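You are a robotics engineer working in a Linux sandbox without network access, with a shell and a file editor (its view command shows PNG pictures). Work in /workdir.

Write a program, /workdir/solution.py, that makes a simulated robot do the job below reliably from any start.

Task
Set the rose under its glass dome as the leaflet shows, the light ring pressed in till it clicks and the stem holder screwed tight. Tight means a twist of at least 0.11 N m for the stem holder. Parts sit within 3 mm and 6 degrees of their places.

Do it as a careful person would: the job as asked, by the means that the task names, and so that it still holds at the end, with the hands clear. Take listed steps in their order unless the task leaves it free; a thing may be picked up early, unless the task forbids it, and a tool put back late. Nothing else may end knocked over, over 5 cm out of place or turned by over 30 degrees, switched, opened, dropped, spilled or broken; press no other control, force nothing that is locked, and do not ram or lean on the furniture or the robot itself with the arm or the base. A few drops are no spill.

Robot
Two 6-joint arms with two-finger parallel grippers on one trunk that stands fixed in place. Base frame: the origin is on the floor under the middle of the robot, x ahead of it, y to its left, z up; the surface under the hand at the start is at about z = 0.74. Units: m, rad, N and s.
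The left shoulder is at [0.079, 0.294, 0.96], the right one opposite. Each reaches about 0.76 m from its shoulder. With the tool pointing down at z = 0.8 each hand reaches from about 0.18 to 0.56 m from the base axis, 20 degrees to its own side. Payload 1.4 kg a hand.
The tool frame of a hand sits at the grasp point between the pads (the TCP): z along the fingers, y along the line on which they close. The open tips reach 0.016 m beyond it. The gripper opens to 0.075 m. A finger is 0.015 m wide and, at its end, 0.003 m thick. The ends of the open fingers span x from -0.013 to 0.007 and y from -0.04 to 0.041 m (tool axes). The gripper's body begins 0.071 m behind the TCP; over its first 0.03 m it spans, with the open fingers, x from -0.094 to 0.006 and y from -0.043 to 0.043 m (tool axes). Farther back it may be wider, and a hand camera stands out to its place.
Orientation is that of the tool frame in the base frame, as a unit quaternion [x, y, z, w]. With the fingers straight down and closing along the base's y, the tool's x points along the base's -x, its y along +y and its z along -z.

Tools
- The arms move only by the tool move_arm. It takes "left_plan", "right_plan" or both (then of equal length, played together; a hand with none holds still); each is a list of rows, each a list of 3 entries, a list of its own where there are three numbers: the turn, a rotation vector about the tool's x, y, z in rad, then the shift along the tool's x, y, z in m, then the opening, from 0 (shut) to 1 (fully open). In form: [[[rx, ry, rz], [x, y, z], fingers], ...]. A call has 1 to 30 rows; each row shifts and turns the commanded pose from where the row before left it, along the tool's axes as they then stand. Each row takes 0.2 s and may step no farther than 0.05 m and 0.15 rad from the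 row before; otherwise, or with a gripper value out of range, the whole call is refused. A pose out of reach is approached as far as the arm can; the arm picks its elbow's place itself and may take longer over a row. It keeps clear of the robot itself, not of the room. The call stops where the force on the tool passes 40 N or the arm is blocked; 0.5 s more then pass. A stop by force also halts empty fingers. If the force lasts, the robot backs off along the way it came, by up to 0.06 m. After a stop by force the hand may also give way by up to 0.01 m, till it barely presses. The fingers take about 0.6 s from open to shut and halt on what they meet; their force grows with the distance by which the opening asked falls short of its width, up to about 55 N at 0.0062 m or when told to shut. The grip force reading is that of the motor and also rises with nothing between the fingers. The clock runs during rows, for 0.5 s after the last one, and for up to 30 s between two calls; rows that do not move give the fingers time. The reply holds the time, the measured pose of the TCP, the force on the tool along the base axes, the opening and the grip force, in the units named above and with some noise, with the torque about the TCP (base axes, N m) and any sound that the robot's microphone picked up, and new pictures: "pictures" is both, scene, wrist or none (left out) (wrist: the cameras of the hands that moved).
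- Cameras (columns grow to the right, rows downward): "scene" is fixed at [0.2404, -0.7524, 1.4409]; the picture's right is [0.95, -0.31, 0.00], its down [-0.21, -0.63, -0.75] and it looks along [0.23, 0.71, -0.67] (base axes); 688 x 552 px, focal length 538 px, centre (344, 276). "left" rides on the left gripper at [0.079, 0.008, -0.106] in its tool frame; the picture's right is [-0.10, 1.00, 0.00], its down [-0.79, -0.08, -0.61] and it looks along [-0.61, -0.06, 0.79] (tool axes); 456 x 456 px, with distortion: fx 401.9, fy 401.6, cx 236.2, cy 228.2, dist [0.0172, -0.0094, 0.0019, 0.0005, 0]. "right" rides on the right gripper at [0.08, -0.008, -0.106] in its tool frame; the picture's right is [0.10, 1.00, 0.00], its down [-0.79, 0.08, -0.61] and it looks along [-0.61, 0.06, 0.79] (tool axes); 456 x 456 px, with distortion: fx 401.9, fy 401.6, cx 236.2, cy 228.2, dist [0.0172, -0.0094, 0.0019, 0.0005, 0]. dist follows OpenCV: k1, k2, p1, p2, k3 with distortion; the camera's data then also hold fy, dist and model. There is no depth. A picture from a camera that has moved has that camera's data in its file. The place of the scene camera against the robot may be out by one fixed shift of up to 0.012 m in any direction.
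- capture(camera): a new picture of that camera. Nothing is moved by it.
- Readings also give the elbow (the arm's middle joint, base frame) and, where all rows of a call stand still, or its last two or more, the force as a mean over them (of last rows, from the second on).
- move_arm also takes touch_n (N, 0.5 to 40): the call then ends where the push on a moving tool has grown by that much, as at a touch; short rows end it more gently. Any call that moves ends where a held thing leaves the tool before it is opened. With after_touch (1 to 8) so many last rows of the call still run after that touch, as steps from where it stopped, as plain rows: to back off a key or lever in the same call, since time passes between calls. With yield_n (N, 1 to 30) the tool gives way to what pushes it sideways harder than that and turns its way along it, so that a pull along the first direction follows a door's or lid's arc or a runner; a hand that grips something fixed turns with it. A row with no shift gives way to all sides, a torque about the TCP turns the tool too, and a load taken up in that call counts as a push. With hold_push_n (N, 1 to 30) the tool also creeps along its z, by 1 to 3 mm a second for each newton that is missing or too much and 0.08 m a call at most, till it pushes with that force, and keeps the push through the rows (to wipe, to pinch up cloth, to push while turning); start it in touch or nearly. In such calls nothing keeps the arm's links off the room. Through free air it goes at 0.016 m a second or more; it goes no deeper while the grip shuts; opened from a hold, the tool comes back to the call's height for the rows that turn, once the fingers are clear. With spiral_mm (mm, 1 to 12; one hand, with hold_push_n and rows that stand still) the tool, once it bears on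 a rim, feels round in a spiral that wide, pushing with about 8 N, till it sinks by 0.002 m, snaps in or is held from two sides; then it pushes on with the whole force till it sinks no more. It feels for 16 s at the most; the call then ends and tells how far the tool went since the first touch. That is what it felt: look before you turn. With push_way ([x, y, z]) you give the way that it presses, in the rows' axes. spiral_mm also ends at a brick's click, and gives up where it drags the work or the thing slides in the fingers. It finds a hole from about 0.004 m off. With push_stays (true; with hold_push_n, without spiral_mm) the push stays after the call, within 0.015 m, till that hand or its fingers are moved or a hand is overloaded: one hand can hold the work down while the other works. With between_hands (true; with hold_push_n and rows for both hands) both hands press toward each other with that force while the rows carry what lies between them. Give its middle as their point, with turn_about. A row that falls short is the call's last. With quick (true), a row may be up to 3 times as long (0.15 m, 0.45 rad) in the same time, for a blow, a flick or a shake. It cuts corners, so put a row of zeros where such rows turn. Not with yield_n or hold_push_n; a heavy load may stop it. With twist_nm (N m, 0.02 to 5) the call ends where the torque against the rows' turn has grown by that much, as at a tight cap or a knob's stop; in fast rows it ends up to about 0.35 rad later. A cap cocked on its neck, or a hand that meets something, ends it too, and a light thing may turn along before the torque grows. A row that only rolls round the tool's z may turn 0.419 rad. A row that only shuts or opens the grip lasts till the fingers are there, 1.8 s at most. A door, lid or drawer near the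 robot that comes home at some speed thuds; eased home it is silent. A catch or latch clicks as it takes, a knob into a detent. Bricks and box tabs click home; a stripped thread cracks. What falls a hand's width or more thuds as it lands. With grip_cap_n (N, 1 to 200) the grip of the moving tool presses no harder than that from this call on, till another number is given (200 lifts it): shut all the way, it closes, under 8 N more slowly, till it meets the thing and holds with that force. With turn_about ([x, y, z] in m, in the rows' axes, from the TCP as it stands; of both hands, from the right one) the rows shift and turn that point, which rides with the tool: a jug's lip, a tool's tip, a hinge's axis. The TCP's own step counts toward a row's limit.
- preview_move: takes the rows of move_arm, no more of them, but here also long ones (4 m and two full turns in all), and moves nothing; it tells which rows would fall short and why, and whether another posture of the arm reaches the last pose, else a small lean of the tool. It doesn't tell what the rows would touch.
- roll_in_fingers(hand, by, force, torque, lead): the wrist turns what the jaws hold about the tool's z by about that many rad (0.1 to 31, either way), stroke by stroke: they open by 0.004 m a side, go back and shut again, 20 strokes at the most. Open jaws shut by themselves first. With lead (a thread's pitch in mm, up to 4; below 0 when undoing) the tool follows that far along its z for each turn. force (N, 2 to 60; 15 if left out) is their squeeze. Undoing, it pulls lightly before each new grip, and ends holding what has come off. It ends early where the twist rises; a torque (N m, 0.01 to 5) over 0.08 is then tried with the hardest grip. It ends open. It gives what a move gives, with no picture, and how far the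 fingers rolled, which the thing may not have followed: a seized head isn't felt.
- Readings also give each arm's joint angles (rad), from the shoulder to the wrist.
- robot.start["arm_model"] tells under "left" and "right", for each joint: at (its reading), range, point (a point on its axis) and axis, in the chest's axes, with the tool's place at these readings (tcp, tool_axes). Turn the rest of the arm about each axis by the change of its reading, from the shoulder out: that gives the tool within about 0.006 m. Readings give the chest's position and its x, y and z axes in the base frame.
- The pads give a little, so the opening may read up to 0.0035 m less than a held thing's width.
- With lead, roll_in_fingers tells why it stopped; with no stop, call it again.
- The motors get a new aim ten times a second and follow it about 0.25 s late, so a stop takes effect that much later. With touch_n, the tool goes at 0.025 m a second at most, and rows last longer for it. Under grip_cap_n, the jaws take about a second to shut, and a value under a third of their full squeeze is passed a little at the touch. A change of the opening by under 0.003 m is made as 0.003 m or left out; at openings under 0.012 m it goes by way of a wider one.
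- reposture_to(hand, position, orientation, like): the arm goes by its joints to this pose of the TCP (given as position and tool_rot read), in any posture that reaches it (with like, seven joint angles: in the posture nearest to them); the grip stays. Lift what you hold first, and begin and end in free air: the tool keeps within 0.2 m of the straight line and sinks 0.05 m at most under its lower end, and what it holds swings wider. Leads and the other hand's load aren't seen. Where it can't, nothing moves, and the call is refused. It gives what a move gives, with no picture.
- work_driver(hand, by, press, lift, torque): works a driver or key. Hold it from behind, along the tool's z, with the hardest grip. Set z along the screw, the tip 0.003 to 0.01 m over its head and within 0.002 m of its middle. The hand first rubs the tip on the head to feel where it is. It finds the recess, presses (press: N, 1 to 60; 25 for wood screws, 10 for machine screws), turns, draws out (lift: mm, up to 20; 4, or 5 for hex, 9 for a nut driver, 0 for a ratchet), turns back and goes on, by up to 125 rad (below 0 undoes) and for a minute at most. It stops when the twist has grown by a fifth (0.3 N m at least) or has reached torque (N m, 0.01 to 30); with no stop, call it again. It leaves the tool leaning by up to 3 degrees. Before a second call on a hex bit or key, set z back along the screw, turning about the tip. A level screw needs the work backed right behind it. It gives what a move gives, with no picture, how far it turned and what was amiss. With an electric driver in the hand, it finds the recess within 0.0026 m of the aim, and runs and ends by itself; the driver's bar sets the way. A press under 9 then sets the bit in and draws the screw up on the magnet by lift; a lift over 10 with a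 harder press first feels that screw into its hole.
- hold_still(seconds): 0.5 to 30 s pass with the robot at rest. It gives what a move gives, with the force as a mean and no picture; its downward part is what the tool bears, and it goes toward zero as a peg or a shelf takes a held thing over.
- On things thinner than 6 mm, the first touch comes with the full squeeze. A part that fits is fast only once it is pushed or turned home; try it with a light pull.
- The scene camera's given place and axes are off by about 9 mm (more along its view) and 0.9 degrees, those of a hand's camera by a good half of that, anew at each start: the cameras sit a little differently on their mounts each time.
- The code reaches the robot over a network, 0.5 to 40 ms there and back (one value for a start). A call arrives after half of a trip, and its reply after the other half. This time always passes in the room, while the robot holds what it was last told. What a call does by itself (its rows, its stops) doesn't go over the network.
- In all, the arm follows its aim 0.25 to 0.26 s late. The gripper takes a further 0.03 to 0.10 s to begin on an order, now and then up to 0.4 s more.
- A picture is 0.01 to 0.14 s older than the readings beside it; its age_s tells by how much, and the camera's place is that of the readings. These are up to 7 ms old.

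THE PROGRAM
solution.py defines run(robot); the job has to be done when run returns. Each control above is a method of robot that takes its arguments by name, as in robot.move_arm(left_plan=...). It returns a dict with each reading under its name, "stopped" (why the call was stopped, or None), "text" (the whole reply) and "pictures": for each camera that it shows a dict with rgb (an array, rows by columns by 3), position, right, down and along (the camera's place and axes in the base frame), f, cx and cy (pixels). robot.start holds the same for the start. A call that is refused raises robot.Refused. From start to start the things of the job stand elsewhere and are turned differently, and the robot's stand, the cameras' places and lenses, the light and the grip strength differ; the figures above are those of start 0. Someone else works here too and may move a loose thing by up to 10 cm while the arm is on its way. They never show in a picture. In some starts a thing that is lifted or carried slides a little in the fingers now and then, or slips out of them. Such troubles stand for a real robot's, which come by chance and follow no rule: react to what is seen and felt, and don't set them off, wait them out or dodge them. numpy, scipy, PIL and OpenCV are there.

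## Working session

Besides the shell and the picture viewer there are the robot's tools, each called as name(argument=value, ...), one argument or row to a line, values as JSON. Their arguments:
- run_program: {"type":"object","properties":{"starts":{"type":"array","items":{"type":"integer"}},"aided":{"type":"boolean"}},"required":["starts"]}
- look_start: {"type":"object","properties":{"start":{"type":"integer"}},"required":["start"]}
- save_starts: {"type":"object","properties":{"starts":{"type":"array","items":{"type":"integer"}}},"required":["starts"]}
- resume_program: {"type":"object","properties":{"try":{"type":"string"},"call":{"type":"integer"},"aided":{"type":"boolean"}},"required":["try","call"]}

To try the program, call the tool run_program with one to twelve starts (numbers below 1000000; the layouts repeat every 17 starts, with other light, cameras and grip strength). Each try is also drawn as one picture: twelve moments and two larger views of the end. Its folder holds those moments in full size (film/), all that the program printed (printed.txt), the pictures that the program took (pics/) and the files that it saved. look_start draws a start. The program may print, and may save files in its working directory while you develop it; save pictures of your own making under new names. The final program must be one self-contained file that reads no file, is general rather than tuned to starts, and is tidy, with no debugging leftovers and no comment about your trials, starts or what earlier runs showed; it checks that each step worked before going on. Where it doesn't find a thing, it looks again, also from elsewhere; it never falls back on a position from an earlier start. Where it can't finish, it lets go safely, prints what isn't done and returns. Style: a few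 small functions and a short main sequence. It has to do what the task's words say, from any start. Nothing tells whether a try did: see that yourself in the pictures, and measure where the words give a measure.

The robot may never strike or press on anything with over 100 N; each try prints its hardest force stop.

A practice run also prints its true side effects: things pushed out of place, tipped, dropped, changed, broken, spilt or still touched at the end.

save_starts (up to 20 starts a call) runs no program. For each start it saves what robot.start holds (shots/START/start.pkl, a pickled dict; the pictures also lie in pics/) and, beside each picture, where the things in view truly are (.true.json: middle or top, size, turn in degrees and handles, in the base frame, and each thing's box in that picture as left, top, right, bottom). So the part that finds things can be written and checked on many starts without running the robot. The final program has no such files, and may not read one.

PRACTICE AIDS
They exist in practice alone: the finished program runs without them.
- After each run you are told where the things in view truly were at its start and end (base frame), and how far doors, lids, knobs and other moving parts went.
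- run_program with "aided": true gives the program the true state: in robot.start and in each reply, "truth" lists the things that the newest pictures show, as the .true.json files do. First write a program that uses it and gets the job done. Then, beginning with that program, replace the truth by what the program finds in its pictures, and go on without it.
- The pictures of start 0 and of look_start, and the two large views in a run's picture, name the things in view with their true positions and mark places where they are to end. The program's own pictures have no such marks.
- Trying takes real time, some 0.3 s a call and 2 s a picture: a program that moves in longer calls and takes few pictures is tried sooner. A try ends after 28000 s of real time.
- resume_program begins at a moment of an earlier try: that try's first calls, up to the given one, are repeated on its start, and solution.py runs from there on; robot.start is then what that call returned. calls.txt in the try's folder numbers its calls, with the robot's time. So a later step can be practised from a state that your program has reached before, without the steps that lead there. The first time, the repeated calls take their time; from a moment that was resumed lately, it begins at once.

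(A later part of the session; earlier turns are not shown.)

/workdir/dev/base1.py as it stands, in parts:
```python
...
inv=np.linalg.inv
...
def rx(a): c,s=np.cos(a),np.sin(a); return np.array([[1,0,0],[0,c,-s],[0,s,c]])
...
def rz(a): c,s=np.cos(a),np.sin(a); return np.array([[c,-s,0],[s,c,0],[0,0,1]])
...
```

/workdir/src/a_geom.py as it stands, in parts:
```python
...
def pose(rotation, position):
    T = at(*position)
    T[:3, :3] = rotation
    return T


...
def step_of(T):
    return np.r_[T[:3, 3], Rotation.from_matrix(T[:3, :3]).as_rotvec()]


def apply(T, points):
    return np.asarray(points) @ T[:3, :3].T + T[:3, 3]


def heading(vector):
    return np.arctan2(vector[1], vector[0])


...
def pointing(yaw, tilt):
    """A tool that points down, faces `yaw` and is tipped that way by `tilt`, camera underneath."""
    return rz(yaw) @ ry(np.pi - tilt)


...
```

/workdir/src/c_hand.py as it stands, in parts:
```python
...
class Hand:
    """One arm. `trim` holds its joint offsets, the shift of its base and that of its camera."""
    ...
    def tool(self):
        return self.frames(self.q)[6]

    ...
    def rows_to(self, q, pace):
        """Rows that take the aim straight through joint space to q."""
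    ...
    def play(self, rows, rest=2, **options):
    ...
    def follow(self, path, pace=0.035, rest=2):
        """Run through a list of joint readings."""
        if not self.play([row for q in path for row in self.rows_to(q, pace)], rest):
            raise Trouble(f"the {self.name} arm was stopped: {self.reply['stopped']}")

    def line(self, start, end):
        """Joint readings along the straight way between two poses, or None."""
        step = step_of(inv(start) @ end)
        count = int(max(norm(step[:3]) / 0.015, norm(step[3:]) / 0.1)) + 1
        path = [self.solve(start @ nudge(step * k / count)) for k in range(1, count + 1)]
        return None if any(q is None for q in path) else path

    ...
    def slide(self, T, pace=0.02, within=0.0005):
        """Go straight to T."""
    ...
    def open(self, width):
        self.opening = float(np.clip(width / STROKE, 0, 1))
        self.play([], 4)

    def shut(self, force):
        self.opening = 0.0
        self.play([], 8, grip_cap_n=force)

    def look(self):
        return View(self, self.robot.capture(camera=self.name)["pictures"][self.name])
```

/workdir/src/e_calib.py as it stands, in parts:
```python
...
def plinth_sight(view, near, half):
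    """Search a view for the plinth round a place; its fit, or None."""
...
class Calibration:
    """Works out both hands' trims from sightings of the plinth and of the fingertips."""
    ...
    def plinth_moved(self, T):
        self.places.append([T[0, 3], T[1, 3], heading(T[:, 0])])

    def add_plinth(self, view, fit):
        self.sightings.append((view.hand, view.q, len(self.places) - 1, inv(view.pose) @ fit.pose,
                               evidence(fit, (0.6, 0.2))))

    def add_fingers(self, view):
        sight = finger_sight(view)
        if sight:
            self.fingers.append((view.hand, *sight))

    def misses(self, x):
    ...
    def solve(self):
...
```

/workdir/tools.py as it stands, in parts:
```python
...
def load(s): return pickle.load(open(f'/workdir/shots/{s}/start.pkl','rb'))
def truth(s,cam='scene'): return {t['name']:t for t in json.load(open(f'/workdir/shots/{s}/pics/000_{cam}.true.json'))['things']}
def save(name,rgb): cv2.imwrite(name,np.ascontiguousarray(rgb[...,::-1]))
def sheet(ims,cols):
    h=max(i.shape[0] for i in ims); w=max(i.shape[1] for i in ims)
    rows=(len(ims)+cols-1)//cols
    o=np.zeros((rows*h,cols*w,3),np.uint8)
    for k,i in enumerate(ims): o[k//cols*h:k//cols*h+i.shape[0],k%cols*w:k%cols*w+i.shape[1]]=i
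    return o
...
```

```bash
cd /workdir && cat src/b_vision.py src/c_hand.py src/d_shapes.py
```

```text
# ---------------------------------------------------------------- pictures

def tint(rgb):
    """Log red/green and log green/blue relative to the table's wood, and log brightness."""
    level = np.log(rgb + 8)
    return level[..., 0] - level[..., 1] - 0.14, level[..., 1] - level[..., 2] - 0.28, level[..., 1]


def is_finger(a, b, l):
    return (l < 4.45) & (np.hypot(a + 0.07, b + 0.13) < 0.27)


# For each material: a score that is high on it, and the score at which it begins.
MATERIALS = {
    "brass": (lambda a, b, l: b + 2 * np.minimum(a, 0) - 2 * np.maximum(a - 0.35, 0), 0.36),
    "green": (lambda a, b, l: 0.15 * np.minimum(b, 0.8) - a, 0.22),
    "red": (lambda a, b, l: a - 0.5 * b, 0.4),
    "marble": (lambda a, b, l: -b - np.maximum(4.4 - l, 0), 0.1),
    "black": (lambda a, b, l: 5 - l, 0.5),
}


def sample(image, uv):
    uv = uv.astype(np.float32)
    return cv2.remap(image, uv[..., 0], uv[..., 1], cv2.INTER_LINEAR, borderMode=cv2.BORDER_REPLICATE)


class View:
    """One picture of a hand camera, with the joint readings at which it was taken."""

    def __init__(self, hand, picture):
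        self.hand, self.q, self.width = hand, hand.q, hand.width
        self.focal = np.array([picture["f"], picture.get("fy", picture["f"])])
        self.centre = np.array([picture["cx"], picture["cy"]]) - 0.5
        self.lens = np.array(picture.get("dist", np.zeros(5)), float)
        self.rgb = cv2.GaussianBlur(picture["rgb"].astype(np.float32), (0, 0), 0.7)
        self.size = np.array(self.rgb.shape[1::-1])
        self.place()

    def place(self):
        """Put the camera where the hand's present calibration has it."""
        self.pose = self.hand.camera(self.q)

    def pixels(self, points):
        """Pixels of points that are given in the camera's frame."""
        xy = points[..., :2] / np.maximum(points[..., 2:], 1e-3)
        x, y = xy[..., 0], xy[..., 1]
        r = np.minimum(x * x + y * y, 1.5)
        k1, k2, p1, p2 = self.lens[:4]
        skew = np.stack([2 * p1 * x * y + p2 * (r + 2 * x * x), p1 * (r + 2 * y * y) + 2 * p2 * x * y], -1)
        return (xy * (1 + k1 * r + k2 * r * r)[..., None] + skew) * self.focal + self.centre

    def project(self, points):
        return self.pixels(apply(inv(self.pose), points))

    def on_level(self, uv, z):
        """The point at height z that is seen at a pixel."""
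        ray = self.pose[:3, :3] @ np.r_[(uv - self.centre) / self.focal, 1]
        return self.pose[:3, 3] + ray * (z - self.pose[2, 3]) / min(ray[2], -0.02)

    def inside(self, uv):
        return ((uv > 2) & (uv < self.size - 3)).all(-1)

    def shows(self, material):
        score, threshold = MATERIALS[material]
        return score(*tint(self.rgb)) > threshold


# ---------------------------------------------------------------- fitting shapes to pictures

def outline(view, C, corners, gap):
    """Points along the outline of a convex piece at pose C in the camera, with their normals."""
    uv = view.pixels(apply(C, corners))
    first = cv2.convexHull(uv.astype(np.float32), returnPoints=False).ravel()
    second = np.roll(first, -1)
    edge = uv[second] - uv[first]
    length = norm(edge, axis=1) + 1e-9
    run = np.r_[0, np.cumsum(length)]
    along = np.arange(gap / 2, run[-1], max(gap, run[-1] / 200))
    k = np.searchsorted(run, along) - 1
    share = ((along - run[k]) / length[k])[:, None]
    points = corners[first[k]] * (1 - share) + corners[second[k]] * share
    return points, np.c_[edge[k, 1], -edge[k, 0]] / length[k, None]


def find_edges(view, uv, normal, material, reach):
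    """Offsets along the normals at which the material ends, and which of them are sound."""
    score, threshold = MATERIALS[material]
    t = np.arange(-reach - 3, reach + 3.1, 0.5)
    profile = score(*tint(sample(view.rgb, uv[:, None] + normal[:, None] * t[:, None])))
    profile = np.clip(profile, threshold - 0.4, threshold + 0.4)
    fall = (profile[:, :-6] - profile[:, 6:]) * np.exp(-0.35 * (t[3:-3] / reach) ** 2)
    rough = t[6:-6][fall[:, 3:-3].argmax(1)]
    across = uv[:, None] + normal[:, None] * (rough[:, None] + np.arange(-3, 3.1, 0.5))[..., None]
    colours = sample(view.rgb, across)
    inner, outer = colours[:, :2].mean(1), colours[:, -2:].mean(1)
    jump = (inner - outer)[:, None]
    cover = np.clip(((colours - outer[:, None]) * jump).sum(-1) / ((jump ** 2).sum(-1) + 1), 0, 1)
    within, beyond = score(*tint(inner)), score(*tint(outer))
    seen = view.inside(across).all(1) & ~is_finger(*tint(outer))
    sound = seen & (within > threshold) & (beyond < threshold) & (within - beyond > 0.1)
    if material == "marble":
        sound &= (tint(outer)[1] < 0.2) & (tint(outer)[2] > 4.4)
    return rough + cover.sum(1) / 2 - 3.25, sound


def find_lines(view, uv, normal, width, reach):
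    """Offsets along the normals of a dark line on a pale ground, and which of them are sound."""
    def green(offsets):
        return sample(view.rgb, uv[:, None] + normal[:, None] * offsets[..., None])[..., 1] + 8

    t = np.tile(np.arange(-reach, reach + 0.1, 0.5), (len(uv), 1))
    side = width[:, None] + 1.5
    depth = np.minimum(green(t + side), green(t - side)) * 3 / (green(t) + green(t + side / 4) + green(t - side / 4))
    rough = t[0][depth.argmax(1)]
    across = rough[:, None] + np.linspace(-1, 1, 25) * (side + 0.5)
    level = green(across)
    dip = np.clip(1 - level / np.linspace(level[:, 0], level[:, -1], 25).T, 0, 1)
    dip = np.clip(dip / (dip.max(1, keepdims=True) + 1e-6) - 0.3, 0, 0.4) + 1e-9
    yellow = tint(sample(view.rgb, uv[:, None] + normal[:, None] * across[..., None]))[1].max(1)
    sound = (depth.max(1) > 1.2) & (level[:, [0, -1]].min(1) > 83) & (yellow < 0.2)
    return (dip * across).sum(1) / dip.sum(1), sound & view.inside(uv + normal * rough[:, None])


def match_piece(view, C, material, corners, reach):
    """Outline points of one piece, their normals, where the picture has them, and which are sound."""
    points, normal = outline(view, C, corners, 2.5)
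    uv = view.pixels(apply(C, points))
    if not len(uv):
        return points, normal, uv, np.zeros(0, bool)
    if material == "groove":
        width = np.abs(((view.pixels(apply(C, points * (1.06, 1.06, 1))) - uv) * normal).sum(1))
        offset, sound = find_lines(view, uv, normal, width, reach)
    else:
        offset, sound = find_edges(view, uv, normal, material, reach)
    return points, normal, uv + normal * offset[:, None], sound


def match_shape(view, T, shape, reach):
    """Matches of all pieces of a shape, without those that lie within another piece of their colour."""
    C, found = inv(view.pose) @ T, []
    for material, corners in shape:
        points, normal, target, sound = match_piece(view, C, material, corners, reach)
        bare = np.ones(len(points), bool)
        for kind, other in shape:
            if kind == material and other is not corners:
                hull = cv2.convexHull(view.pixels(apply(C, other)).astype(np.float32))
                bare &= np.array([cv2.pointPolygonTest(hull, p, True) < -1.5
                                  for p in view.pixels(apply(C, points)).tolist()], bool)
        found.append((points[bare], normal[bare], target[bare], sound[bare]))
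    return [np.concatenate(column) for column in zip(*found)]


class Fit:
    """The pose at which a shape best matches some views.

    `spread` is how far the true pose may be from the guess, in mm and degrees along the guess's axes.
    `share` is the part of the outline that the pictures confirm, `count` the number of such points.
    """

    def __init__(self, views, shape, guess, spread, reaches=(10, 6, 4, 3)):
        scale = np.r_[np.array(spread[:3]) / 1000, radians(spread[3:])]
        x = np.zeros(6)
        for reach in reaches:
            matches = [match_shape(view, guess @ nudge(x), shape, reach) for view in views]
            for _ in range(3):
                miss, slope = self.linearise(views, matches, guess, x)
                weight = 0.5 / (1 + (miss / max(0.7, reach / 3)) ** 2)
                self.information = slope.T @ (slope * weight[:, None])
                x = x - np.linalg.solve(self.information + np.diag(scale ** -2.0),
                                        slope.T @ (weight * miss) + x / scale ** 2)
        self.pose = guess @ nudge(x)
        self.count = int((np.abs(miss) < 1.5).sum())
        self.share = self.count / max(1, sum(len(m[0]) for m in matches))

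    @staticmethod
    def linearise(views, matches, guess, x):
        def misses(step):
            T = guess @ nudge(step)
            return np.concatenate([((view.project(apply(T, points[ok])) - target[ok]) * normal[ok]).sum(1)
                                   for view, (points, normal, target, ok) in zip(views, matches)])
        miss = misses(x)
        return miss, np.array([(misses(x + 1e-5 * e) - miss) / 1e-5 for e in np.eye(6)]).T


# ---------------------------------------------------------------- hands

STROKE = 0.075
CAMERA = {"left": nudge([0.0794, 0.0078, -0.1071, -0.4968, -0.5476, 1.6017]),
          "right": nudge([0.0798, -0.0078, -0.1061, -0.5338, -0.4839, 1.4167])}
FINGERTIP = np.array([[7, 0, 16], [7, 2.7, 16], [-3.9, 0, 16], [-16.4, 0, 2.1], [-30.3, 0, -19.3],
                      [7, 7.4, -10.1], [7, 0, -30]]) / 1000
STICTION = radians([0.12, 0.2, 0.2, 0.42, 0.45, 0.4])


class Hand:
    """One arm. `trim` holds its joint offsets, the shift of its base and that of its camera."""

    def __init__(self, robot, name):
        self.robot, self.name, self.side = robot, name, 1 if name == "left" else -1
        self.trim, self.opening, self.sounds = np.zeros(15), 1.0, ""
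        self.note(robot.start)
        self.aim = self.q.copy()

    def note(self, reply):
        self.reply = reply
        turn = Rotation.from_quat(reply[self.name + "_tool_rot"]).as_matrix()
        self.q = joints_for(self.side, pose(turn, reply[self.name + "_position"]))
        self.width = reply[self.name + "_gripper_width"]
        self.force = np.array(reply[self.name + "_contact_force"])

    def frames(self, q, trim=None):
        """Where the joints and the tool truly are at the readings q."""
        trim = self.trim if trim is None else trim
        return at(*trim[6:9]) @ np.array(links(self.side, q + trim[:6] + sag(self.side, q)))

    def camera(self, q, trim=None):
        trim = self.trim if trim is None else trim
        return self.frames(q, trim)[6] @ CAMERA[self.name] @ nudge(trim[9:])

    @property
    def tool(self):
        return self.frames(self.q)[6]

    def solve(self, T, room=0.02):
        """The readings at which the tool truly is at T, or None where that is out of reach."""
        true = joints_for(self.side, at(*-self.trim[6:9]) @ T)
        if joint_room(true) < room:
            return None
        q = true - self.trim[:6]
        q = q - sag(self.side, q)
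        return q if joint_room(q) >= room else None

    def rows_to(self, q, pace):
        """Rows that take the aim straight through joint space to q."""
        start, end = links(self.side, self.aim)[6], links(self.side, q)[6]
        count = int(np.ceil(max(np.abs(q - self.aim).sum() / 0.14, norm((end - start)[:3, 3]) / pace, 1)))
        while True:
            poses = [links(self.side, p)[6] for p in np.linspace(self.aim, q, count + 1)]
            steps = [step_of(inv(a) @ b) for a, b in zip(poses, poses[1:])]
            if max(norm(step[:3]) for step in steps) <= pace * 1.2:
                self.aim = q
                return [[step[3:].tolist(), step[:3].tolist(), self.opening] for step in steps]
            count += 1

    def play(self, rows, rest=2, **options):
        rows = rows + [[[0, 0, 0], [0, 0, 0], self.opening]] * rest
        for first in range(0, len(rows), 30):
            self.note(self.robot.move_arm(**{self.name + "_plan": rows[first:first + 30]}, **options))
            if self.reply["stopped"]:
                self.aim = self.q.copy()
                return False
        return True

    def follow(self, path, pace=0.035, rest=2):
        """Run through a list of joint readings."""
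        if not self.play([row for q in path for row in self.rows_to(q, pace)], rest):
            raise Trouble(f"the {self.name} arm was stopped: {self.reply['stopped']}")

    def line(self, start, end):
        """Joint readings along the straight way between two poses, or None."""
        step = step_of(inv(start) @ end)
        count = int(max(norm(step[:3]) / 0.015, norm(step[3:]) / 0.1)) + 1
        path = [self.solve(start @ nudge(step * k / count)) for k in range(1, count + 1)]
        return None if any(q is None for q in path) else path

    def settle(self, T, within=0.0005, tries=5):
        """Work off what friction in the joints leaves of the way to T."""
        goal = self.solve(T, 0)
        if goal is None:
            raise Trouble(f"out of the {self.name} arm's reach")
        for _ in range(tries):
            miss = step_of(inv(self.tool) @ T)
            if norm(miss[:3]) < within and norm(miss[3:]) < within * 12:
                return
            off, lead = goal - self.q, self.aim - self.q
            slack = np.sign(off) * np.maximum(STICTION - np.sign(off) * lead, 0)
            self.follow([self.aim + (off + slack) * (np.abs(off) > 0.0005)], rest=1)

    def slide(self, T, pace=0.02, within=0.0005):
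        """Go straight to T."""
        path = self.line(self.tool, T)
        if path is None:
            raise Trouble(f"out of the {self.name} arm's reach")
        behind = [self.q] + path
        self.follow([q + STICTION * np.tanh((q - p) / 0.001) for p, q in zip(behind, path)], pace)
        self.settle(T, within)

    def open(self, width):
        self.opening = float(np.clip(width / STROKE, 0, 1))
        self.play([], 4)

    def shut(self, force):
        self.opening = 0.0
        self.play([], 8, grip_cap_n=force)

    def look(self):
        return View(self, self.robot.capture(camera=self.name)["pictures"][self.name])


# ---------------------------------------------------------------- the parts

PLINTH = [("marble", lathe((68, 4), (68, 26), (66.8, 27.3), n=72)),
          ("groove", lathe((46.65, 26.8), n=72)),
          ("brass", block((-23.3, 23.3), (-60.4, -51.7), (27.3, 35.7))),
          ("brass", lathe((2.6, 30), (2.6, 52.5), (1.6, 53.5), n=16))]
```

```bash
cd /workdir && cat src/e_calib.py tmp/t1.py tools.py
```

```text
# ---------------------------------------------------------------- calibration

TRIM_SPREAD = np.r_[radians([1, 1, 1, 4, 3, 2]), 0.02, 0.02, 0.015, 0.003, 0.003, 0.005, radians([0.3] * 3)]


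def evidence(fit, floor):
    """Weights for a miss of a fitted pose, allowing for a floor of error in mm and degrees."""
    floor = np.repeat([floor[0] / 1000, radians(floor[1])], 3)
    return np.linalg.cholesky(inv(inv(fit.information + np.eye(6)) + np.diag(floor ** 2))).T


def finger_sight(view):
    """The tool's pose in the camera, from the outline of the two fingertips."""
    tip = FINGERTIP + (0, view.width / 2, 0)
    shape = [("black", tip), ("black", tip * (1, -1, 1))]
    fit = Fit([view], shape, view.hand.frames(view.q)[6], (5, 5, 5, 0.4, 0.4, 0.4), (22, 14, 8, 5, 3, 3))
    return (inv(view.pose) @ fit.pose, evidence(fit, (0.3, 0.1))) if fit.count > 50 else None


def top_view(view, centre, half, z, cell=0.002):
    """Pixels and places of a square patch of the level z."""
    axis = np.arange(-half, half, cell)
    grid = np.stack(np.meshgrid(centre[0] + axis, centre[1] + axis, [z], indexing="ij"), -1)[:, :, 0]
    return view.project(grid), grid


def plinth_sight(view, near, half):
    """Search a view for the plinth round a place; its fit, or None."""
    uv, grid = top_view(view, near, half, TABLE + 0.027, 0.003)
    a, b, l = tint(sample(view.rgb, uv))
    vote = np.where(b < -0.1, 1.0, -1.0) * (l > 4.5) * view.inside(uv)
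    radius = np.hypot(*np.meshgrid(*[np.arange(-0.084, 0.085, 0.003)] * 2))
    score = cv2.filter2D(vote, -1, (radius < 0.066) - 3.0 * ((radius > 0.072) & (radius < 0.084)))
    centre = grid.reshape(-1, 3)[score.argmax()]
    if score.max() < 900:
        return None
    uv, grid = top_view(view, centre, 0.08, TABLE + 0.032)
    around = (grid - centre)[sample(view.shows("brass").astype(np.float32), uv) > 0.5][:, :2]
    around = around[np.abs(norm(around, axis=1) - 0.06) < 0.016]
    if len(around) < 30:
        return None
    guess = at(*centre[:2], TABLE) @ rz(heading(np.median(around, axis=0)) + np.pi / 2)
    fit = Fit([view], PLINTH, guess, (20, 20, 20, 5, 5, 15), (14, 10, 6, 4, 3, 3))
    return fit if fit.share > 0.5 else None


class Calibration:
    """Works out both hands' trims from sightings of the plinth and of the fingertips."""

    def __init__(self, hands):
        self.hands, self.sightings, self.fingers, self.places = hands, [], [], []
        self.start = [hand.q for hand in hands]

    @property
    def plinth(self):
        x, y, yaw = self.places[-1]
        return at(x, y, TABLE) @ rz(yaw)

    def plinth_moved(self, T):
        self.places.append([T[0, 3], T[1, 3], heading(T[:, 0])])

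    def add_plinth(self, view, fit):
        self.sightings.append((view.hand, view.q, len(self.places) - 1, inv(view.pose) @ fit.pose,
                               evidence(fit, (0.6, 0.2))))

    def add_fingers(self, view):
        sight = finger_sight(view)
        if sight:
            self.fingers.append((view.hand, *sight))

    def misses(self, x):
        trims = dict(zip(self.hands, x[:30].reshape(2, 15)))
        places = [at(px, py, TABLE) @ rz(yaw) for px, py, yaw in x[30:].reshape(-1, 3)]
        out = [weight @ step_of(inv(hand.camera(q, trims[hand]) @ C) @ places[k])
               for hand, q, k, C, weight in self.sightings]
        out += [weight @ step_of(inv(CAMERA[hand.name] @ nudge(trims[hand][9:]) @ C))
                for hand, C, weight in self.fingers]
        for hand, q in zip(self.hands, self.start):
            drift = hand.frames(q, trims[hand])[6] - links(hand.side, q)[6]
            out += [trims[hand] / TRIM_SPREAD, drift[:3, 3] / 0.006]
        return np.concatenate(out + [x[30:] - np.ravel(self.places)])

    def solve(self):
        x = np.concatenate([hand.trim for hand in self.hands] + self.places)
        x = least_squares(self.misses, x, loss="soft_l1", f_scale=2, x_scale=0.01, ftol=1e-3, max_nfev=12).x
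        for hand, trim in zip(self.hands, x[:30].reshape(2, 15)):
            hand.trim = trim
        self.places = x[30:].reshape(-1, 3).tolist()


import sys,glob,pickle,time; sys.path.insert(0,'/workdir')
exec(''.join(open(f).read() for f in sorted(glob.glob('/workdir/src/[a-e]_*.py'))))
from tools import load,truth
class R: pass
for run,s,hi in [('004_start6',6,0),('004_start1',1,1)]:
  for sub in [range(40),range(8),range(8,16),range(16,24)]:
    r=R(); r.start=load(s); hands=[Hand(r,'left'),Hand(r,'right')]; h=hands[hi]; cal=Calibration(hands); t0=time.time(); sh=[]
    for k in sub:
        o=pickle.load(open(f'/workdir/runs/{run}/c{k:02d}.pkl','rb')); h.note(o['arm']); v=View(h,o['pictures'][h.name])
        f=plinth_sight(v,(.45,0),.4); 
        if k%8<3 and k<24: cal.add_fingers(v)
        sh.append(round(f.share,2) if f else 0)
        if f:
            if not cal.places: cal.plinth_moved(f.pose)
            cal.add_plinth(v,f)
    t1=time.time(); cal.solve()
    if len(sub)==40: print(sh); allS=cal.sightings
    e=np.array([step_of(inv(cal.plinth)@h.camera(q)@C) for _,q,k,C,w in allS])
    print(len(cal.sightings),len(cal.fingers),'%.1f %.1f'%(t1-t0,time.time()-t1),'rms',(np.sqrt((e**2).mean(0))*[1e3,1e3,1e3,57,57,57]).round(2),np.degrees(h.trim[:6]).round(2),(h.trim[6:12]*1e3).round(1),np.degrees(h.trim[12:]).round(2),np.round(cal.places[0],4))
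  print(truth(s)['marble plinth'])
import pickle, json, numpy as np, cv2
def load(s): return pickle.load(open(f'/workdir/shots/{s}/start.pkl','rb'))
def truth(s,cam='scene'): return {t['name']:t for t in json.load(open(f'/workdir/shots/{s}/pics/000_{cam}.true.json'))['things']}
def save(name,rgb): cv2.imwrite(name,np.ascontiguousarray(rgb[...,::-1]))
def sheet(ims,cols):
    h=max(i.shape[0] for i in ims); w=max(i.shape[1] for i in ims)
    rows=(len(ims)+cols-1)//cols
    o=np.zeros((rows*h,cols*w,3),np.uint8)
    for k,i in enumerate(ims): o[k//cols*h:k//cols*h+i.shape[0],k%cols*w:k%cols*w+i.shape[1]]=i
    return o
from scipy.spatial.transform import Rotation as Rot
np.set_printoptions(precision=4,suppress=True,linewidth=160)
def camK(p): return np.array([[p['f'],0,p['cx']],[0,p.get('fy',p['f']),p['cy']],[0,0,1.]]), np.array(p.get('dist',np.zeros(5)),float)
def camR(p):
    R=np.array([p['right'],p['down'],p['along']]).T
    return Rot.from_matrix(R).as_matrix()
def proj(p,X,R=None,t=None):
    K,D=camK(p); R=camR(p) if R is None else R; t=p['position'] if t is None else t
    Xc=(np.atleast_2d(X)-t)@R
    return cv2.projectPoints(Xc.reshape(-1,1,3),np.zeros(3),np.zeros(3),K,D)[0].reshape(-1,2)
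def zoom(im,k): return cv2.resize(im,None,fx=k,fy=k,interpolation=cv2.INTER_CUBIC)
```

View /workdir/start0/pics/000_scene.png

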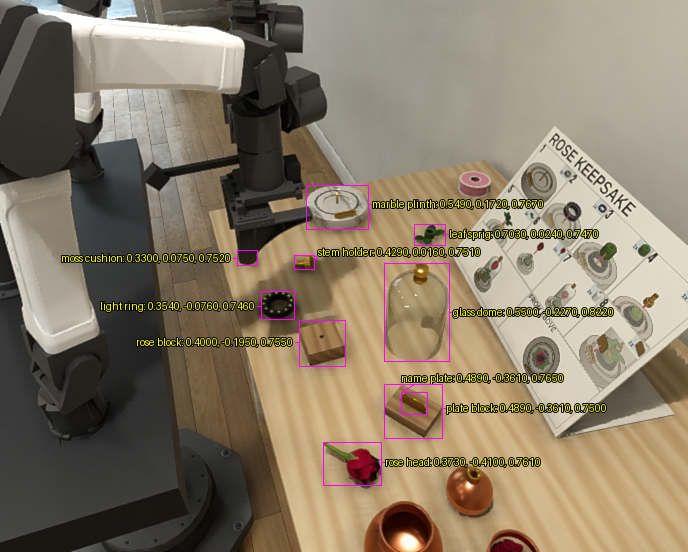

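```bash
cd /workdir && cat solution.py | head -150; ls runs; ls runs/003_start6 runs/003_start6/pics | head -60
```

```text
import numpy as np, pickle, time, os
from scipy.spatial.transform import Rotation as Rot
np.set_printoptions(precision=4,suppress=True,linewidth=160)
def rv(v): return Rot.from_rotvec(v).as_matrix()
def pose(R=np.eye(3),p=(0,0,0)):
    T=np.eye(4); T[:3,:3]=R; T[:3,3]=p; return T
inv=np.linalg.inv
DOWN=np.diag([-1.,1,-1])
def rx(a): c,s=np.cos(a),np.sin(a); return np.array([[1,0,0],[0,c,-s],[0,s,c]])
def ry(a): c,s=np.cos(a),np.sin(a); return np.array([[c,0,s],[0,1,0],[-s,0,c]])
def rz(a): c,s=np.cos(a),np.sin(a); return np.array([[c,-s,0],[s,c,0],[0,0,1]])
def tool_rot(yaw,tilt,side=0): return rz(yaw)@ry(-tilt)@rx(side)@DOWN
LO=np.array([-2.5,-1.536,-1.536,-3.107,-1.536,-2.059]); HI=np.array([2.5,2.059,1.483,-.035,1.536,2.059])
def links(side,q):
    T=pose(rz(q[0]),[.06,.3*side,.96]); out=[T]
    for R,p in ((ry(q[1]),(.02,0,0)),(ry(q[2]),(0,0,.264)),(ry(q[3]),(.245,0,.06)),(rx(q[4]),(0,0,-.074)),(rz(q[5]),(0,0,0)),(DOWN,(-.044,0,-.1663))):
        T=T@pose(R,p); out.append(T)
    return out
def fk(side,q): return links(side,q)[-1]
def ik(side,T):
    w=T[:3,:3]@[-.044,0,-.1663]+T[:3,3]-[.06,.3*side,.96]
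    q1=np.arctan2(w[1],w[0]); R=rz(-q1)@T[:3,:3]@DOWN
    q5=-np.arcsin(np.clip(R[1,2],-1,1)); ph=np.arctan2(R[0,2],R[2,2]); q6=np.arctan2(R[1,0],R[1,1])
    r=np.hypot(w[0],w[1])-.02+.074*np.sin(ph); z=w[2]+.074*np.cos(ph)
    a,b=.264,np.hypot(.245,.06); d=np.hypot(r,z)
    c=(d*d-a*a-b*b)/(2*a*b)
    if abs(c)>.995: return None
    e=np.arccos(c); q2=np.arctan2(r,z)-np.arctan2(b*np.sin(e),a+b*c); q3=e-np.arctan2(.245,.06)
    return np.array([q1,q2,q3,ph-q2-q3,q5,q6])
def margin(q): return -1 if q is None else min((q-LO).min(),(HI-q).min())
def campose(p): return pose(Rot.from_matrix(np.array([p['right'],p['down'],p['along']]).T).as_matrix(),p['position'])
class Arm:
    def __init__(s,robot,name):
        s.r=robot; s.n=name; s.side=1 if name=='left' else -1; s.last=robot.start; s.open=1.0; s.cmd=s.T
    @property
    def T(s): return pose(Rot.from_quat(s.last[s.n+'_tool_rot']).as_matrix(),s.last[s.n+'_position'])
    def call(s,rows,**k):
        s.last=s.r.move_arm(**{s.n+'_plan':rows},**k); return s.last
    def follow(s,Ts,still=0,**k):
        rows=[]
        for T in Ts:
            D=inv(s.cmd)@T; rows.append([Rot.from_matrix(D[:3,:3]).as_rotvec().tolist(),D[:3,3].tolist(),s.open]); s.cmd=T
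        rows+=[[[0,0,0],[0,0,0],s.open]]*still
        while rows: s.call(rows[:30],**k); rows=rows[30:]
    def go(s,T,still=2,**k):
        q0,q1=ik(s.side,s.cmd),ik(s.side,T)
        n=int(np.ceil(max(np.abs(q1-q0).sum()/.14,np.linalg.norm(T[:3,3]-s.cmd[:3,3])/.03,1)))
        while True:
            Ts=[fk(s.side,q0+(q1-q0)*i/n) for i in range(n+1)]
            if max(np.linalg.norm(a[:3,3]-b[:3,3]) for a,b in zip(Ts,Ts[1:]))<.045: break
            n+=1
        s.follow(Ts[1:],still,**k)
    def err(s):
        T=s.T; return np.r_[(T[:3,3]-s.cmd[:3,3])*1e3,np.degrees(ik(s.side,T)-ik(s.side,s.cmd))].round(1)
    def snap(s,tag):
        o=s.r.capture(camera=s.n)
        o['arm']=s.last; o['cmd']=s.cmd; o['hand']=s.n
        pickle.dump(o,open(f'{tag}.pkl','wb'))
        return o
def run(robot):
    T={t['name']:t for t in robot.start['truth']}
    c=np.array(T['marble plinth']['centre'])
    A=Arm(robot,'left' if c[1]>0 else 'right'); B=Arm(robot,'right' if c[1]>0 else 'left')
    B.go(fk(B.side,[.6*B.side,-.3,.4,-.1,0,0]))
    rng=np.random.default_rng(1)
    k=0
    while k<40:
        R=tool_rot(rng.uniform(-1.8,1.8),rng.uniform(-.6,.7),rng.uniform(-.3,.3))
        al=np.array([-.61+rng.uniform(-.1,.25),rng.uniform(-.08,.08),.79]); al/=np.linalg.norm(al)
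        p=c-R@(np.array([.079,0,-.106])+al*rng.uniform(.25,.4))
        G=pose(R,p); q=ik(A.side,G)
        if margin(q)<.06 or p[2]<.86 or q[1]<-.9: continue
        q0=ik(A.side,A.cmd); ok=True
        for u in np.linspace(0,1,12):
            M=fk(A.side,q0+(q-q0)*u)
            for pt in ([0,0,.016],[.09,0,-.106],[-.094,.04,-.07],[-.094,-.04,-.07]):
                x=M[:3,:3]@pt+M[:3,3]
                if x[2]<.84 or x[0]<.17 or x[0]>.6: ok=False
                for n in ('glass dome',):
                    if np.hypot(*(x[:2]-T[n]['centre'][:2]))<.12 and x[2]<.95: ok=False
        if not ok: continue
        A.go(G,still=0); e=[A.err()]
        for i in range(3 if k<6 else 1):
            A.follow([],2); e.append(A.err())
        print(k,q.round(2),*e,A.last[A.n+'_contact_force'],A.last['stopped'],sep='\n   ' if k<6 else ' ')
        A.snap(f'c{k:02d}'); k+=1
    A.go(pose(tool_rot(0,-.3),[.33,.3*A.side,.95]))
    for k,w in enumerate([1,.8,.6,.4,.2,.1,0]):
        A.open=w; A.follow([],6); A.snap(f'f{k}'); print(w,A.last[A.n+'_gripper_width'],A.last[A.n+'_gripper_force'])
002_start2
003_start6
004_start1
004_start6
runs/003_start6:
a0.pkl
calls.txt
film
film.png
h0.pkl
l0.pkl
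l1.pkl
n0.pkl
n1.pkl
p0.pkl
p1.pkl
p2.pkl
p3.pkl
p4.pkl
pics
printed.txt
s0.pkl
solution.py

runs/003_start6/pics:
000_left.json
000_left.png
000_right.json
000_right.png
000_scene.json
000_scene.png
002_left.json
002_left.png
067_left.json
067_left.png
070_left.json
070_left.png
074_left.json
074_left.png
077_left.json
077_left.png
081_left.json
081_left.png
084_left.json
084_left.png
088_left.json
088_left.png
093_left.json
093_left.png
097_left.json
097_left.png
103_right.json
103_right.png
106_right.json
106_right.png
```

```bash
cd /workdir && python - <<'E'
import re
s=open('src/e_calib.py').read()
old=s[s.index("    def solve(self):"):]
new='''    def solve(self):
        x = np.concatenate([hand.trim for hand in self.hands] + self.places)
        for tolerance in (100, 10, 3):
            miss = self.misses(x)
            slope = np.array([(self.misses(x + 1e-6 * e) - miss) / 1e-6 for e in np.eye(len(x))]).T
            step = np.zeros(len(x))
            for _ in range(6):
                weight = 1 / (1 + ((miss + slope @ step) / tolerance) ** 2)
                step = -np.linalg.solve(slope.T @ (slope * weight[:, None]), slope.T @ (weight * miss))
            x = x + step
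        for hand, trim in zip(self.hands, x[:30].reshape(2, 15)):
            hand.trim = trim
        self.places = x[30:].reshape(-1, 3).tolist()


'''
open('src/e_calib.py','w').write(s.replace(old,new))
E
python tmp/t1.py
```

```text
[0.74, 0.73, 0.68, 0.68, 0.84, 0.69, 0.85, 0.69, 0.65, 0.89, 0.76, 0.66, 0.79, 0.67, 0.56, 0, 0.74, 0.64, 0.76, 0.63, 0.73, 0.65, 0.62, 0.72, 0.72, 0.73, 0.77, 0.74, 0.83, 0.73, 0.83, 0.77, 0.66, 0.77, 0.74, 0.7, 0.82, 0.63, 0.69, 0.62]
39 9 2.2 0.7 rms [0.62 0.69 0.84 0.49 0.29 0.57] [ 0.02 -0.56  0.66  4.25 -0.76 -1.14] [21.2 -2.9  0.2  0.4  1.2  0.8] [-0.07  0.15 -0.32] [ 0.3887  0.1955 -0.2791]
8 3 0.4 0.2 rms [0.84 0.66 0.88 0.52 0.3  0.59] [ 0.02 -0.33  1.01  3.73 -0.72 -1.22] [20.7 -2.9  3.3  0.5  1.   0.8] [-0.12  0.12 -0.24] [ 0.3886  0.1955 -0.2811]
7 3 0.4 0.2 rms [0.68 0.72 0.93 0.47 0.34 0.55] [ 0.02 -0.41  0.75  4.08 -0.73 -0.84] [20.9 -2.7  1.2  0.7  1.2  0.8] [-0.05  0.04 -0.31] [ 0.3883  0.1957 -0.2776]
8 3 0.5 0.2 rms [0.83 0.98 0.9  0.44 0.29 0.55] [ 0.01 -0.29  0.8   3.8  -0.65 -1.16] [20.  -2.9  2.4  0.6  1.3  0.8] [ 0.03  0.05 -0.3 ] [ 0.3883  0.1961 -0.2838]
{'name': 'marble plinth', 'centre': [0.39, 0.2, 0.767], 'size': [0.136, 0.136, 0.054], 'yaw': -16.0, 'tilt': 0, 'foot_top_z': [0.74, 0.793], 'box': [258, 243, 315, 290]}
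[0.54, 0.82, 0.6, 0.73, 0.72, 0.69, 0.64, 0.62, 0.6, 0.61, 0.63, 0.73, 0.7, 0.75, 0.57, 0.59, 0.63, 0.54, 0.76, 0.74, 0.57, 0.71, 0.68, 0.71, 0.71, 0.59, 0.77, 0.58, 0.57, 0.65, 0.75, 0.67, 0.8, 0.6, 0.63, 0.64, 0.56, 0.71, 0.69, 0.59]
40 9 2.4 0.7 rms [0.76 0.75 0.88 0.47 0.28 0.36] [-0.07  0.22 -0.29 -0.62  2.21 -0.3 ] [ 0.  -6.   3.2 -2.2  1.5  6.4] [-0.45 -0.12 -0.  ] [ 0.3684 -0.1156  2.8845]
8 3 0.4 0.2 rms [0.85 0.78 1.23 0.43 0.24 0.37] [-0.07  0.24 -0.54 -0.44  2.17 -0.11] [-0.3 -5.8  3.3 -2.   1.8  6.4] [-0.33 -0.22 -0.01] [ 0.3687 -0.1154  2.8898]
8 3 0.4 0.2 rms [1.14 0.82 1.56 0.36 0.3  0.36] [-0.06  0.07  0.08 -0.71  1.99 -0.19] [ 1.  -5.   3.5 -2.4  1.8  6.4] [-0.31 -0.03 -0.  ] [ 0.3687 -0.1163  2.8874]
8 3 0.5 0.2 rms [1.06 1.   1.18 0.4  0.2  0.35] [-0.07  0.16 -0.39 -0.6   2.07 -0.3 ] [-0.4 -5.7  2.4 -2.   1.9  6.4] [-0.28 -0.22  0.03] [ 0.3686 -0.1149  2.8837]
{'name': 'marble plinth', 'centre': [0.369, -0.117, 0.767], 'size': [0.136, 0.136, 0.054], 'yaw': 165.0, 'tilt': 0, 'foot_top_z': [0.74, 0.793], 'box': [268, 271, 347, 336]}
```

```bash
cd /workdir && python - <<'E'
from tools import *
names=['marble plinth','light ring','moss cushion','stem holder','leaf sprig','rose head','glass dome','name plate']
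for s in range(17):
    T={}
    for c in ('left','right','scene'): T.update(truth(s,c))
    print(s,' | '.join('%s %.2f %.2f %4d'%(n.split()[1][:4],*T[n]['centre'][:2],T[n]['yaw']) if n in T else n+' -' for n in names))
print(sorted(T))
E
cat > build.sh <<'E'
#!/bin/sh
# usage: build.sh [dev main]  -> solution.py
cd /workdir
cat src/*.py > solution.py
[ -n "$1" ] && cat dev/hook.py "$1" >> solution.py
python -m py_compile solution.py
E
chmod +x build.sh
```

```text
0 plin 0.55 0.17   -1 | ring 0.35 -0.08  141 | cush 0.33 0.07 -122 | hold 0.43 0.02  149 | spri 0.70 0.02   29 | head 0.37 -0.41   39 | dome 0.55 -0.23  -82 | plat 0.49 -0.36  -55
1 plin 0.37 -0.12  165 | ring 0.35 0.07  137 | cush 0.55 -0.12 -170 | hold 0.45 0.04 -113 | spri 0.57 -0.05  -25 | head 0.62 -0.28   80 | dome 0.51 -0.28  -85 | plat 0.51 -0.42  -91
2 plin 0.47 -0.01 -169 | ring 0.35 0.13   41 | cush 0.58 0.12   46 | hold 0.59 0.19  -32 | spri 0.32 -0.04  179 | head 0.26 -0.13 -137 | dome 0.49 -0.27  -68 | plat 0.28 -0.29  -80
3 plin 0.49 0.10  143 | ring 0.39 0.26   91 | cush 0.64 0.25  -58 | hold 0.71 0.23  -67 | spri 0.50 0.29 -142 | head 0.30 -0.13   91 | dome 0.52 -0.25   80 | plat 0.52 -0.12  -67
4 plin 0.50 0.02  -89 | ring 0.64 0.20  -49 | cush 0.27 0.04  -88 | hold 0.46 0.18 -148 | spri 0.37 0.08  -55 | head 0.34 0.20   80 | dome 0.53 -0.14   85 | plat 0.35 -0.20  -67
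5 plin 0.47 -0.03 -175 | ring 0.61 0.14 -107 | cush 0.50 0.17   12 | hold 0.36 -0.07   20 | spri 0.36 0.10 -111 | head 0.26 -0.30   22 | dome 0.47 -0.19 -128 | plat 0.41 -0.35  -79
6 plin 0.39 0.20  -16 | ring 0.60 0.17   49 | cush 0.53 0.36 -129 | hold 0.41 0.38   -8 | spri 0.56 0.27 -159 | head 0.60 0.06   39 | dome 0.58 -0.17   98 | plat 0.37 -0.17  -69
7 plin 0.57 -0.13   43 | ring 0.53 0.04   63 | cush 0.42 -0.05  149 | hold 0.40 -0.14   24 | spri 0.44 0.13  131 | head 0.32 -0.11   28 | dome 0.58 -0.31 -129 | plat 0.39 -0.36 -123
8 plin 0.52 0.23  121 | ring 0.38 0.17  -95 | cush 0.47 0.36   93 | hold 0.40 0.44  -88 | spri 0.30 0.23   69 | head 0.33 0.09   58 | dome 0.67 0.09 -150 | plat 0.58 0.01  -48
9 plin 0.48 0.04   60 | ring 0.61 -0.13   77 | cush 0.66 -0.01 -132 | hold 0.34 -0.04 -102 | spri 0.34 0.19  -49 | head 0.52 -0.17  177 | dome 0.54 -0.31  -18 | plat 0.41 -0.30 -108
10 plin 0.68 0.09   91 | ring 0.35 0.21  153 | cush 0.56 0.17  116 | hold 0.39 0.42  -72 | spri 0.46 0.22  136 | head 0.46 -0.02  -17 | dome 0.40 0.11  -43 | plat 0.58 -0.04  -62
11 plin 0.52 0.18   69 | ring 0.38 0.13  -86 | cush 0.32 0.27   23 | hold 0.39 0.32  104 | spri 0.67 0.28 -157 | head 0.26 0.19 -110 | dome 0.48 -0.13 -133 | plat 0.30 -0.09  -67
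12 plin 0.54 -0.04 -171 | ring 0.41 0.10  -11 | cush 0.48 0.21 -161 | hold 0.55 0.17 -134 | spri 0.56 0.11   -1 | head 0.38 -0.10   10 | dome 0.57 -0.25 -166 | plat 0.44 -0.33  -94
13 plin 0.45 -0.04  101 | ring 0.33 0.19  -44 | cush 0.50 0.12 -108 | hold 0.31 0.01   54 | spri 0.42 0.15  -68 | head 0.30 -0.14 -179 | dome 0.47 -0.29 -156 | plat 0.30 -0.28 -101
14 plin 0.51 0.15   44 | ring 0.32 0.38  -68 | cush 0.52 0.31  100 | hold 0.61 0.44   18 | spri 0.48 0.41   40 | head 0.31 0.21 -156 | dome 0.51 -0.12 -175 | plat 0.40 -0.10 -115
15 plin 0.57 -0.10    5 | ring 0.41 -0.08   85 | cush 0.49 0.17    8 | hold 0.42 0.03  -36 | spri 0.54 0.04  116 | head 0.31 -0.25  -76 | dome 0.53 -0.31 -144 | plat 0.41 -0.33  -83
16 plin 0.55 -0.14  143 | ring 0.45 0.04  107 | cush 0.33 -0.05   36 | hold 0.53 0.10 -102 | spri 0.40 0.15 -112 | head 0.32 -0.14  -80 | dome 0.60 -0.36 -175 | plat 0.48 -0.33 -112
['glass dome', 'leaf sprig', 'light ring', 'marble plinth', 'moss cushion', 'name plate', 'plate block', 'rose block', 'rose head', 'stem holder']
```

```bash
cd /workdir && python - <<'E'
from tools import *
ims=[]
for t in ['p0','h0','s0','l0','l1','n0']:
    o=pickle.load(open(f'runs/003_start6/{t}.pkl','rb'))
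    ims.append(list(o['pictures'].values())[0]['rgb'][::-1,::-1])
save('tmp/a.png',sheet(ims,3))
E
```

```text
(no output)
```

View /workdir/tmp/a.png

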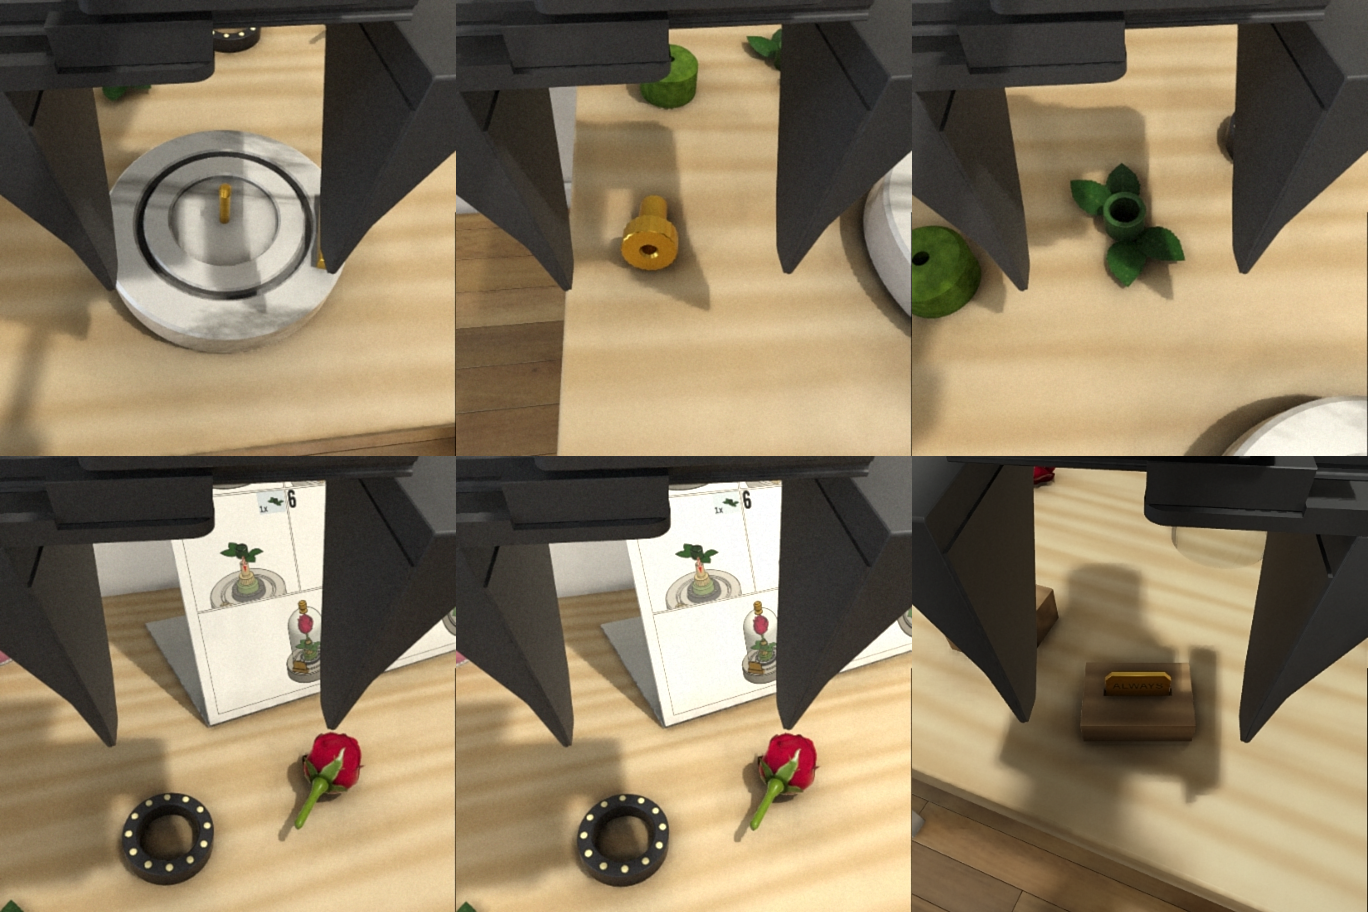

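```bash
cd /workdir && cat > dev/hook.py <<'E'


# ================================================================ DEV ONLY
import pickle, time, os, sys, traceback
np.set_printoptions(precision=2, suppress=True, linewidth=200)
_log = open("log.txt", "a")
class Spy:
    """Counts calls, remembers truth."""
    def __init__(s, robot, n=0):
        s.r, s.n, s.start, s.truth = robot, n, robot.start, {}
        s.take(robot.start)
    def take(s, o):
        for t in o.get("truth") or []: s.truth[t["name"]] = t
        s.clock = o.get("clock", getattr(s, "clock", 0))
    def __getattr__(s, k):
        f = getattr(s.r, k)
        def g(**a):
            s.n += 1
            o = f(**a); s.take(o); s.last = o
            return o
        return g
SPY = [None]
def log(*a):
    print(f"[{SPY[0].n} {SPY[0].clock:.0f}s]", *a, file=_log, flush=True)
def mm(T):
    v = step_of(T); return np.r_[v[:3] * 1e3, np.degrees(v[3:])]
def keep(view, tag, **more):
    pickle.dump(dict(name=view.hand.name, q=view.q, width=view.width, trim=view.hand.trim.copy(), pose=view.pose,
                     picture=SPY[0].last["pictures"][view.hand.name], truth=dict(SPY[0].truth), **more), open(f"{tag}.pkl", "wb"))
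E
cat > dev/exp1.py <<'E'
def viewpoint(hand, target, yaw, tilt, distance, ahead=0.0, side=0.0):
    R = pointing(yaw, tilt) @ rx(side) @ CAMERA[hand.name]
    ray = R[:3, :3] @ np.array([0, ahead, 1.0]); ray /= norm(ray)
    return pose(R[:3, :3], target - ray * distance) @ inv(CAMERA[hand.name])
def go(h, T):
    q = h.solve(T)
    if q is None: log("unreachable", T[:3, 3]); return False
    h.follow([q]); return True
def run(robot):
    robot = SPY[0] = Spy(robot); T = robot.truth
    L, R = Hand(robot, "left"), Hand(robot, "right"); cal = Calibration([L, R])
    R.follow([np.array([-.6, -.3, .4, -.1, 0, 0])])
    c = np.array(T["marble plinth"]["centre"])
    for k, (yaw, tilt, d, side) in enumerate([(0, 0, .3, 0), (0.9, -.3, .28, 0), (1.4, 0, .3, .2), (-0.3, -.55, .25, 0), (-1, .1, .32, -.2), (-1.7, -.3, .28, 0), (-.4, .3, .3, .3), (-.3, -.2, .22, -.3)]):
        if not go(L, viewpoint(L, c, yaw, tilt, d, -.15, side)): continue
        v = L.look(); f = plinth_sight(v, c, .15)
        if k < 3: cal.add_fingers(v)
        if f:
            if not cal.places: cal.plinth_moved(f.pose)
            cal.add_plinth(v, f)
        log(k, f and f.share)
    cal.solve(); log(np.degrees(L.trim[:6]), L.trim[6:12] * 1e3, cal.places)
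    P = cal.plinth
    # servo test
    G = at(P[0, 3], P[1, 3], .86) @ pointing(-.3, 0); go(L, G)
    for d in [(0, 0, 0), (0, 0, -.03), (.002, 0, -.03), (.002, .001, -.03), (0, 0, -.03), (0, 0, -.031), (-.02, .02, -.01), (0, 0, 0)]:
        n = robot.n; W = at(*d) @ G; L.slide(W); log("slide", d, robot.n - n, mm(inv(L.tool) @ W))
    # close-ups
    for name in ["stem holder", "leaf sprig", "moss cushion", "light ring", "rose head"]:
        p = np.array(T[name]["centre"]); base = heading(p - (.06, .3, 0))
        for k, (dy, tilt, d) in enumerate([(0, .1, .19), (1.2, .3, .2), (-1.2, .3, .2), (0, .6, .2), (0, -.5, .19)]):
            V = viewpoint(L, p, base + dy, tilt, d, -.05)
            if apply(V, (.1, 0, -.11))[2] < .81 or V[2, 3] < .80 or (name == "rose head" and dy > 0): continue
            if L.solve(V) is None: continue
            L.follow([L.solve(at(z=.03) @ L.tool) if L.solve(at(z=.03) @ L.tool) is not None else L.q], rest=0)
            go(L, V); keep(L.look(), f"{name.split()[1]}{k}")
    for k, (y, z) in enumerate([(.03, .83), (-.08, .83), (.03, .93)]):
        V = at(.56, y + .08, z + .09) @ pointing(-.5, .7)
        if go(L, V): keep(L.look(), f"leaflet{k}")
    # stiffness
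    go(L, at(.4, .25, .9) @ pointing(0, 0)); L.shut(20)
    G = at(.3, .32, .775) @ pointing(0, 0); go(L, at(z=.08) @ G); L.slide(G)
    rows = L.rows_to(L.solve(at(z=-.04) @ G), .004); aim = L.aim.copy()
    L.play(rows, 0, touch_n=5); log("touch", L.reply["text"]); log(L.tool[:3, 3] * 1e3, L.force)
    for k in range(2):
        L.play([], 4); log("still", L.tool[:3, 3] * 1e3, L.force)
    for k in range(6):
        L.play([[[0, 0, 0], [0, 0, .003], 0]], 3); log("push", L.tool[:3, 3] * 1e3, L.force, L.reply["stopped"])
    L.play([[[0, 0, 0], [0, 0, -.018], 0]], 3); log("back", L.tool[:3, 3] * 1e3, L.force)
    L.play([[[0, 0, 0], [0, 0, -.04], 0]], 3); log("back", L.tool[:3, 3] * 1e3, L.force)
    L.aim = L.q.copy(); go(L, at(z=.1) @ G); L.open(.03)
    # plinth
    G = at(P[0, 3], P[1, 3], TABLE + .049) @ pointing(-.3, 0); go(L, at(z=.05) @ G); L.slide(G); keep(L.look(), "stud0")
    L.shut(50); log("grip", L.width, L.reply["left_gripper_force"], L.force); keep(L.look(), "stud1")
    for k in range(1, 5):
        L.follow(L.line(at(z=.006 * (k - 1)) @ G, at(z=.006 * k) @ G), .003); log("lift", L.tool[:3, 3] * 1e3, L.force, L.width)
    keep(L.look(), "stud2")
    A = at(z=.024) @ G; B = at(0, -.12, 0) @ A @ rz(.9)
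    L.follow(L.line(A, B), .008); keep(L.look(), "stud3"); log("moved", L.tool[:3, 3] * 1e3, L.force, L.width)
    L.follow(L.line(B, at(z=-.024) @ B), .003); log("down", L.tool[:3, 3] * 1e3, L.force)
    L.open(.04); L.slide(at(z=.06) @ B); keep(L.look(), "stud4")
E
./build.sh dev/exp1.py
```

```text
(no output)
```

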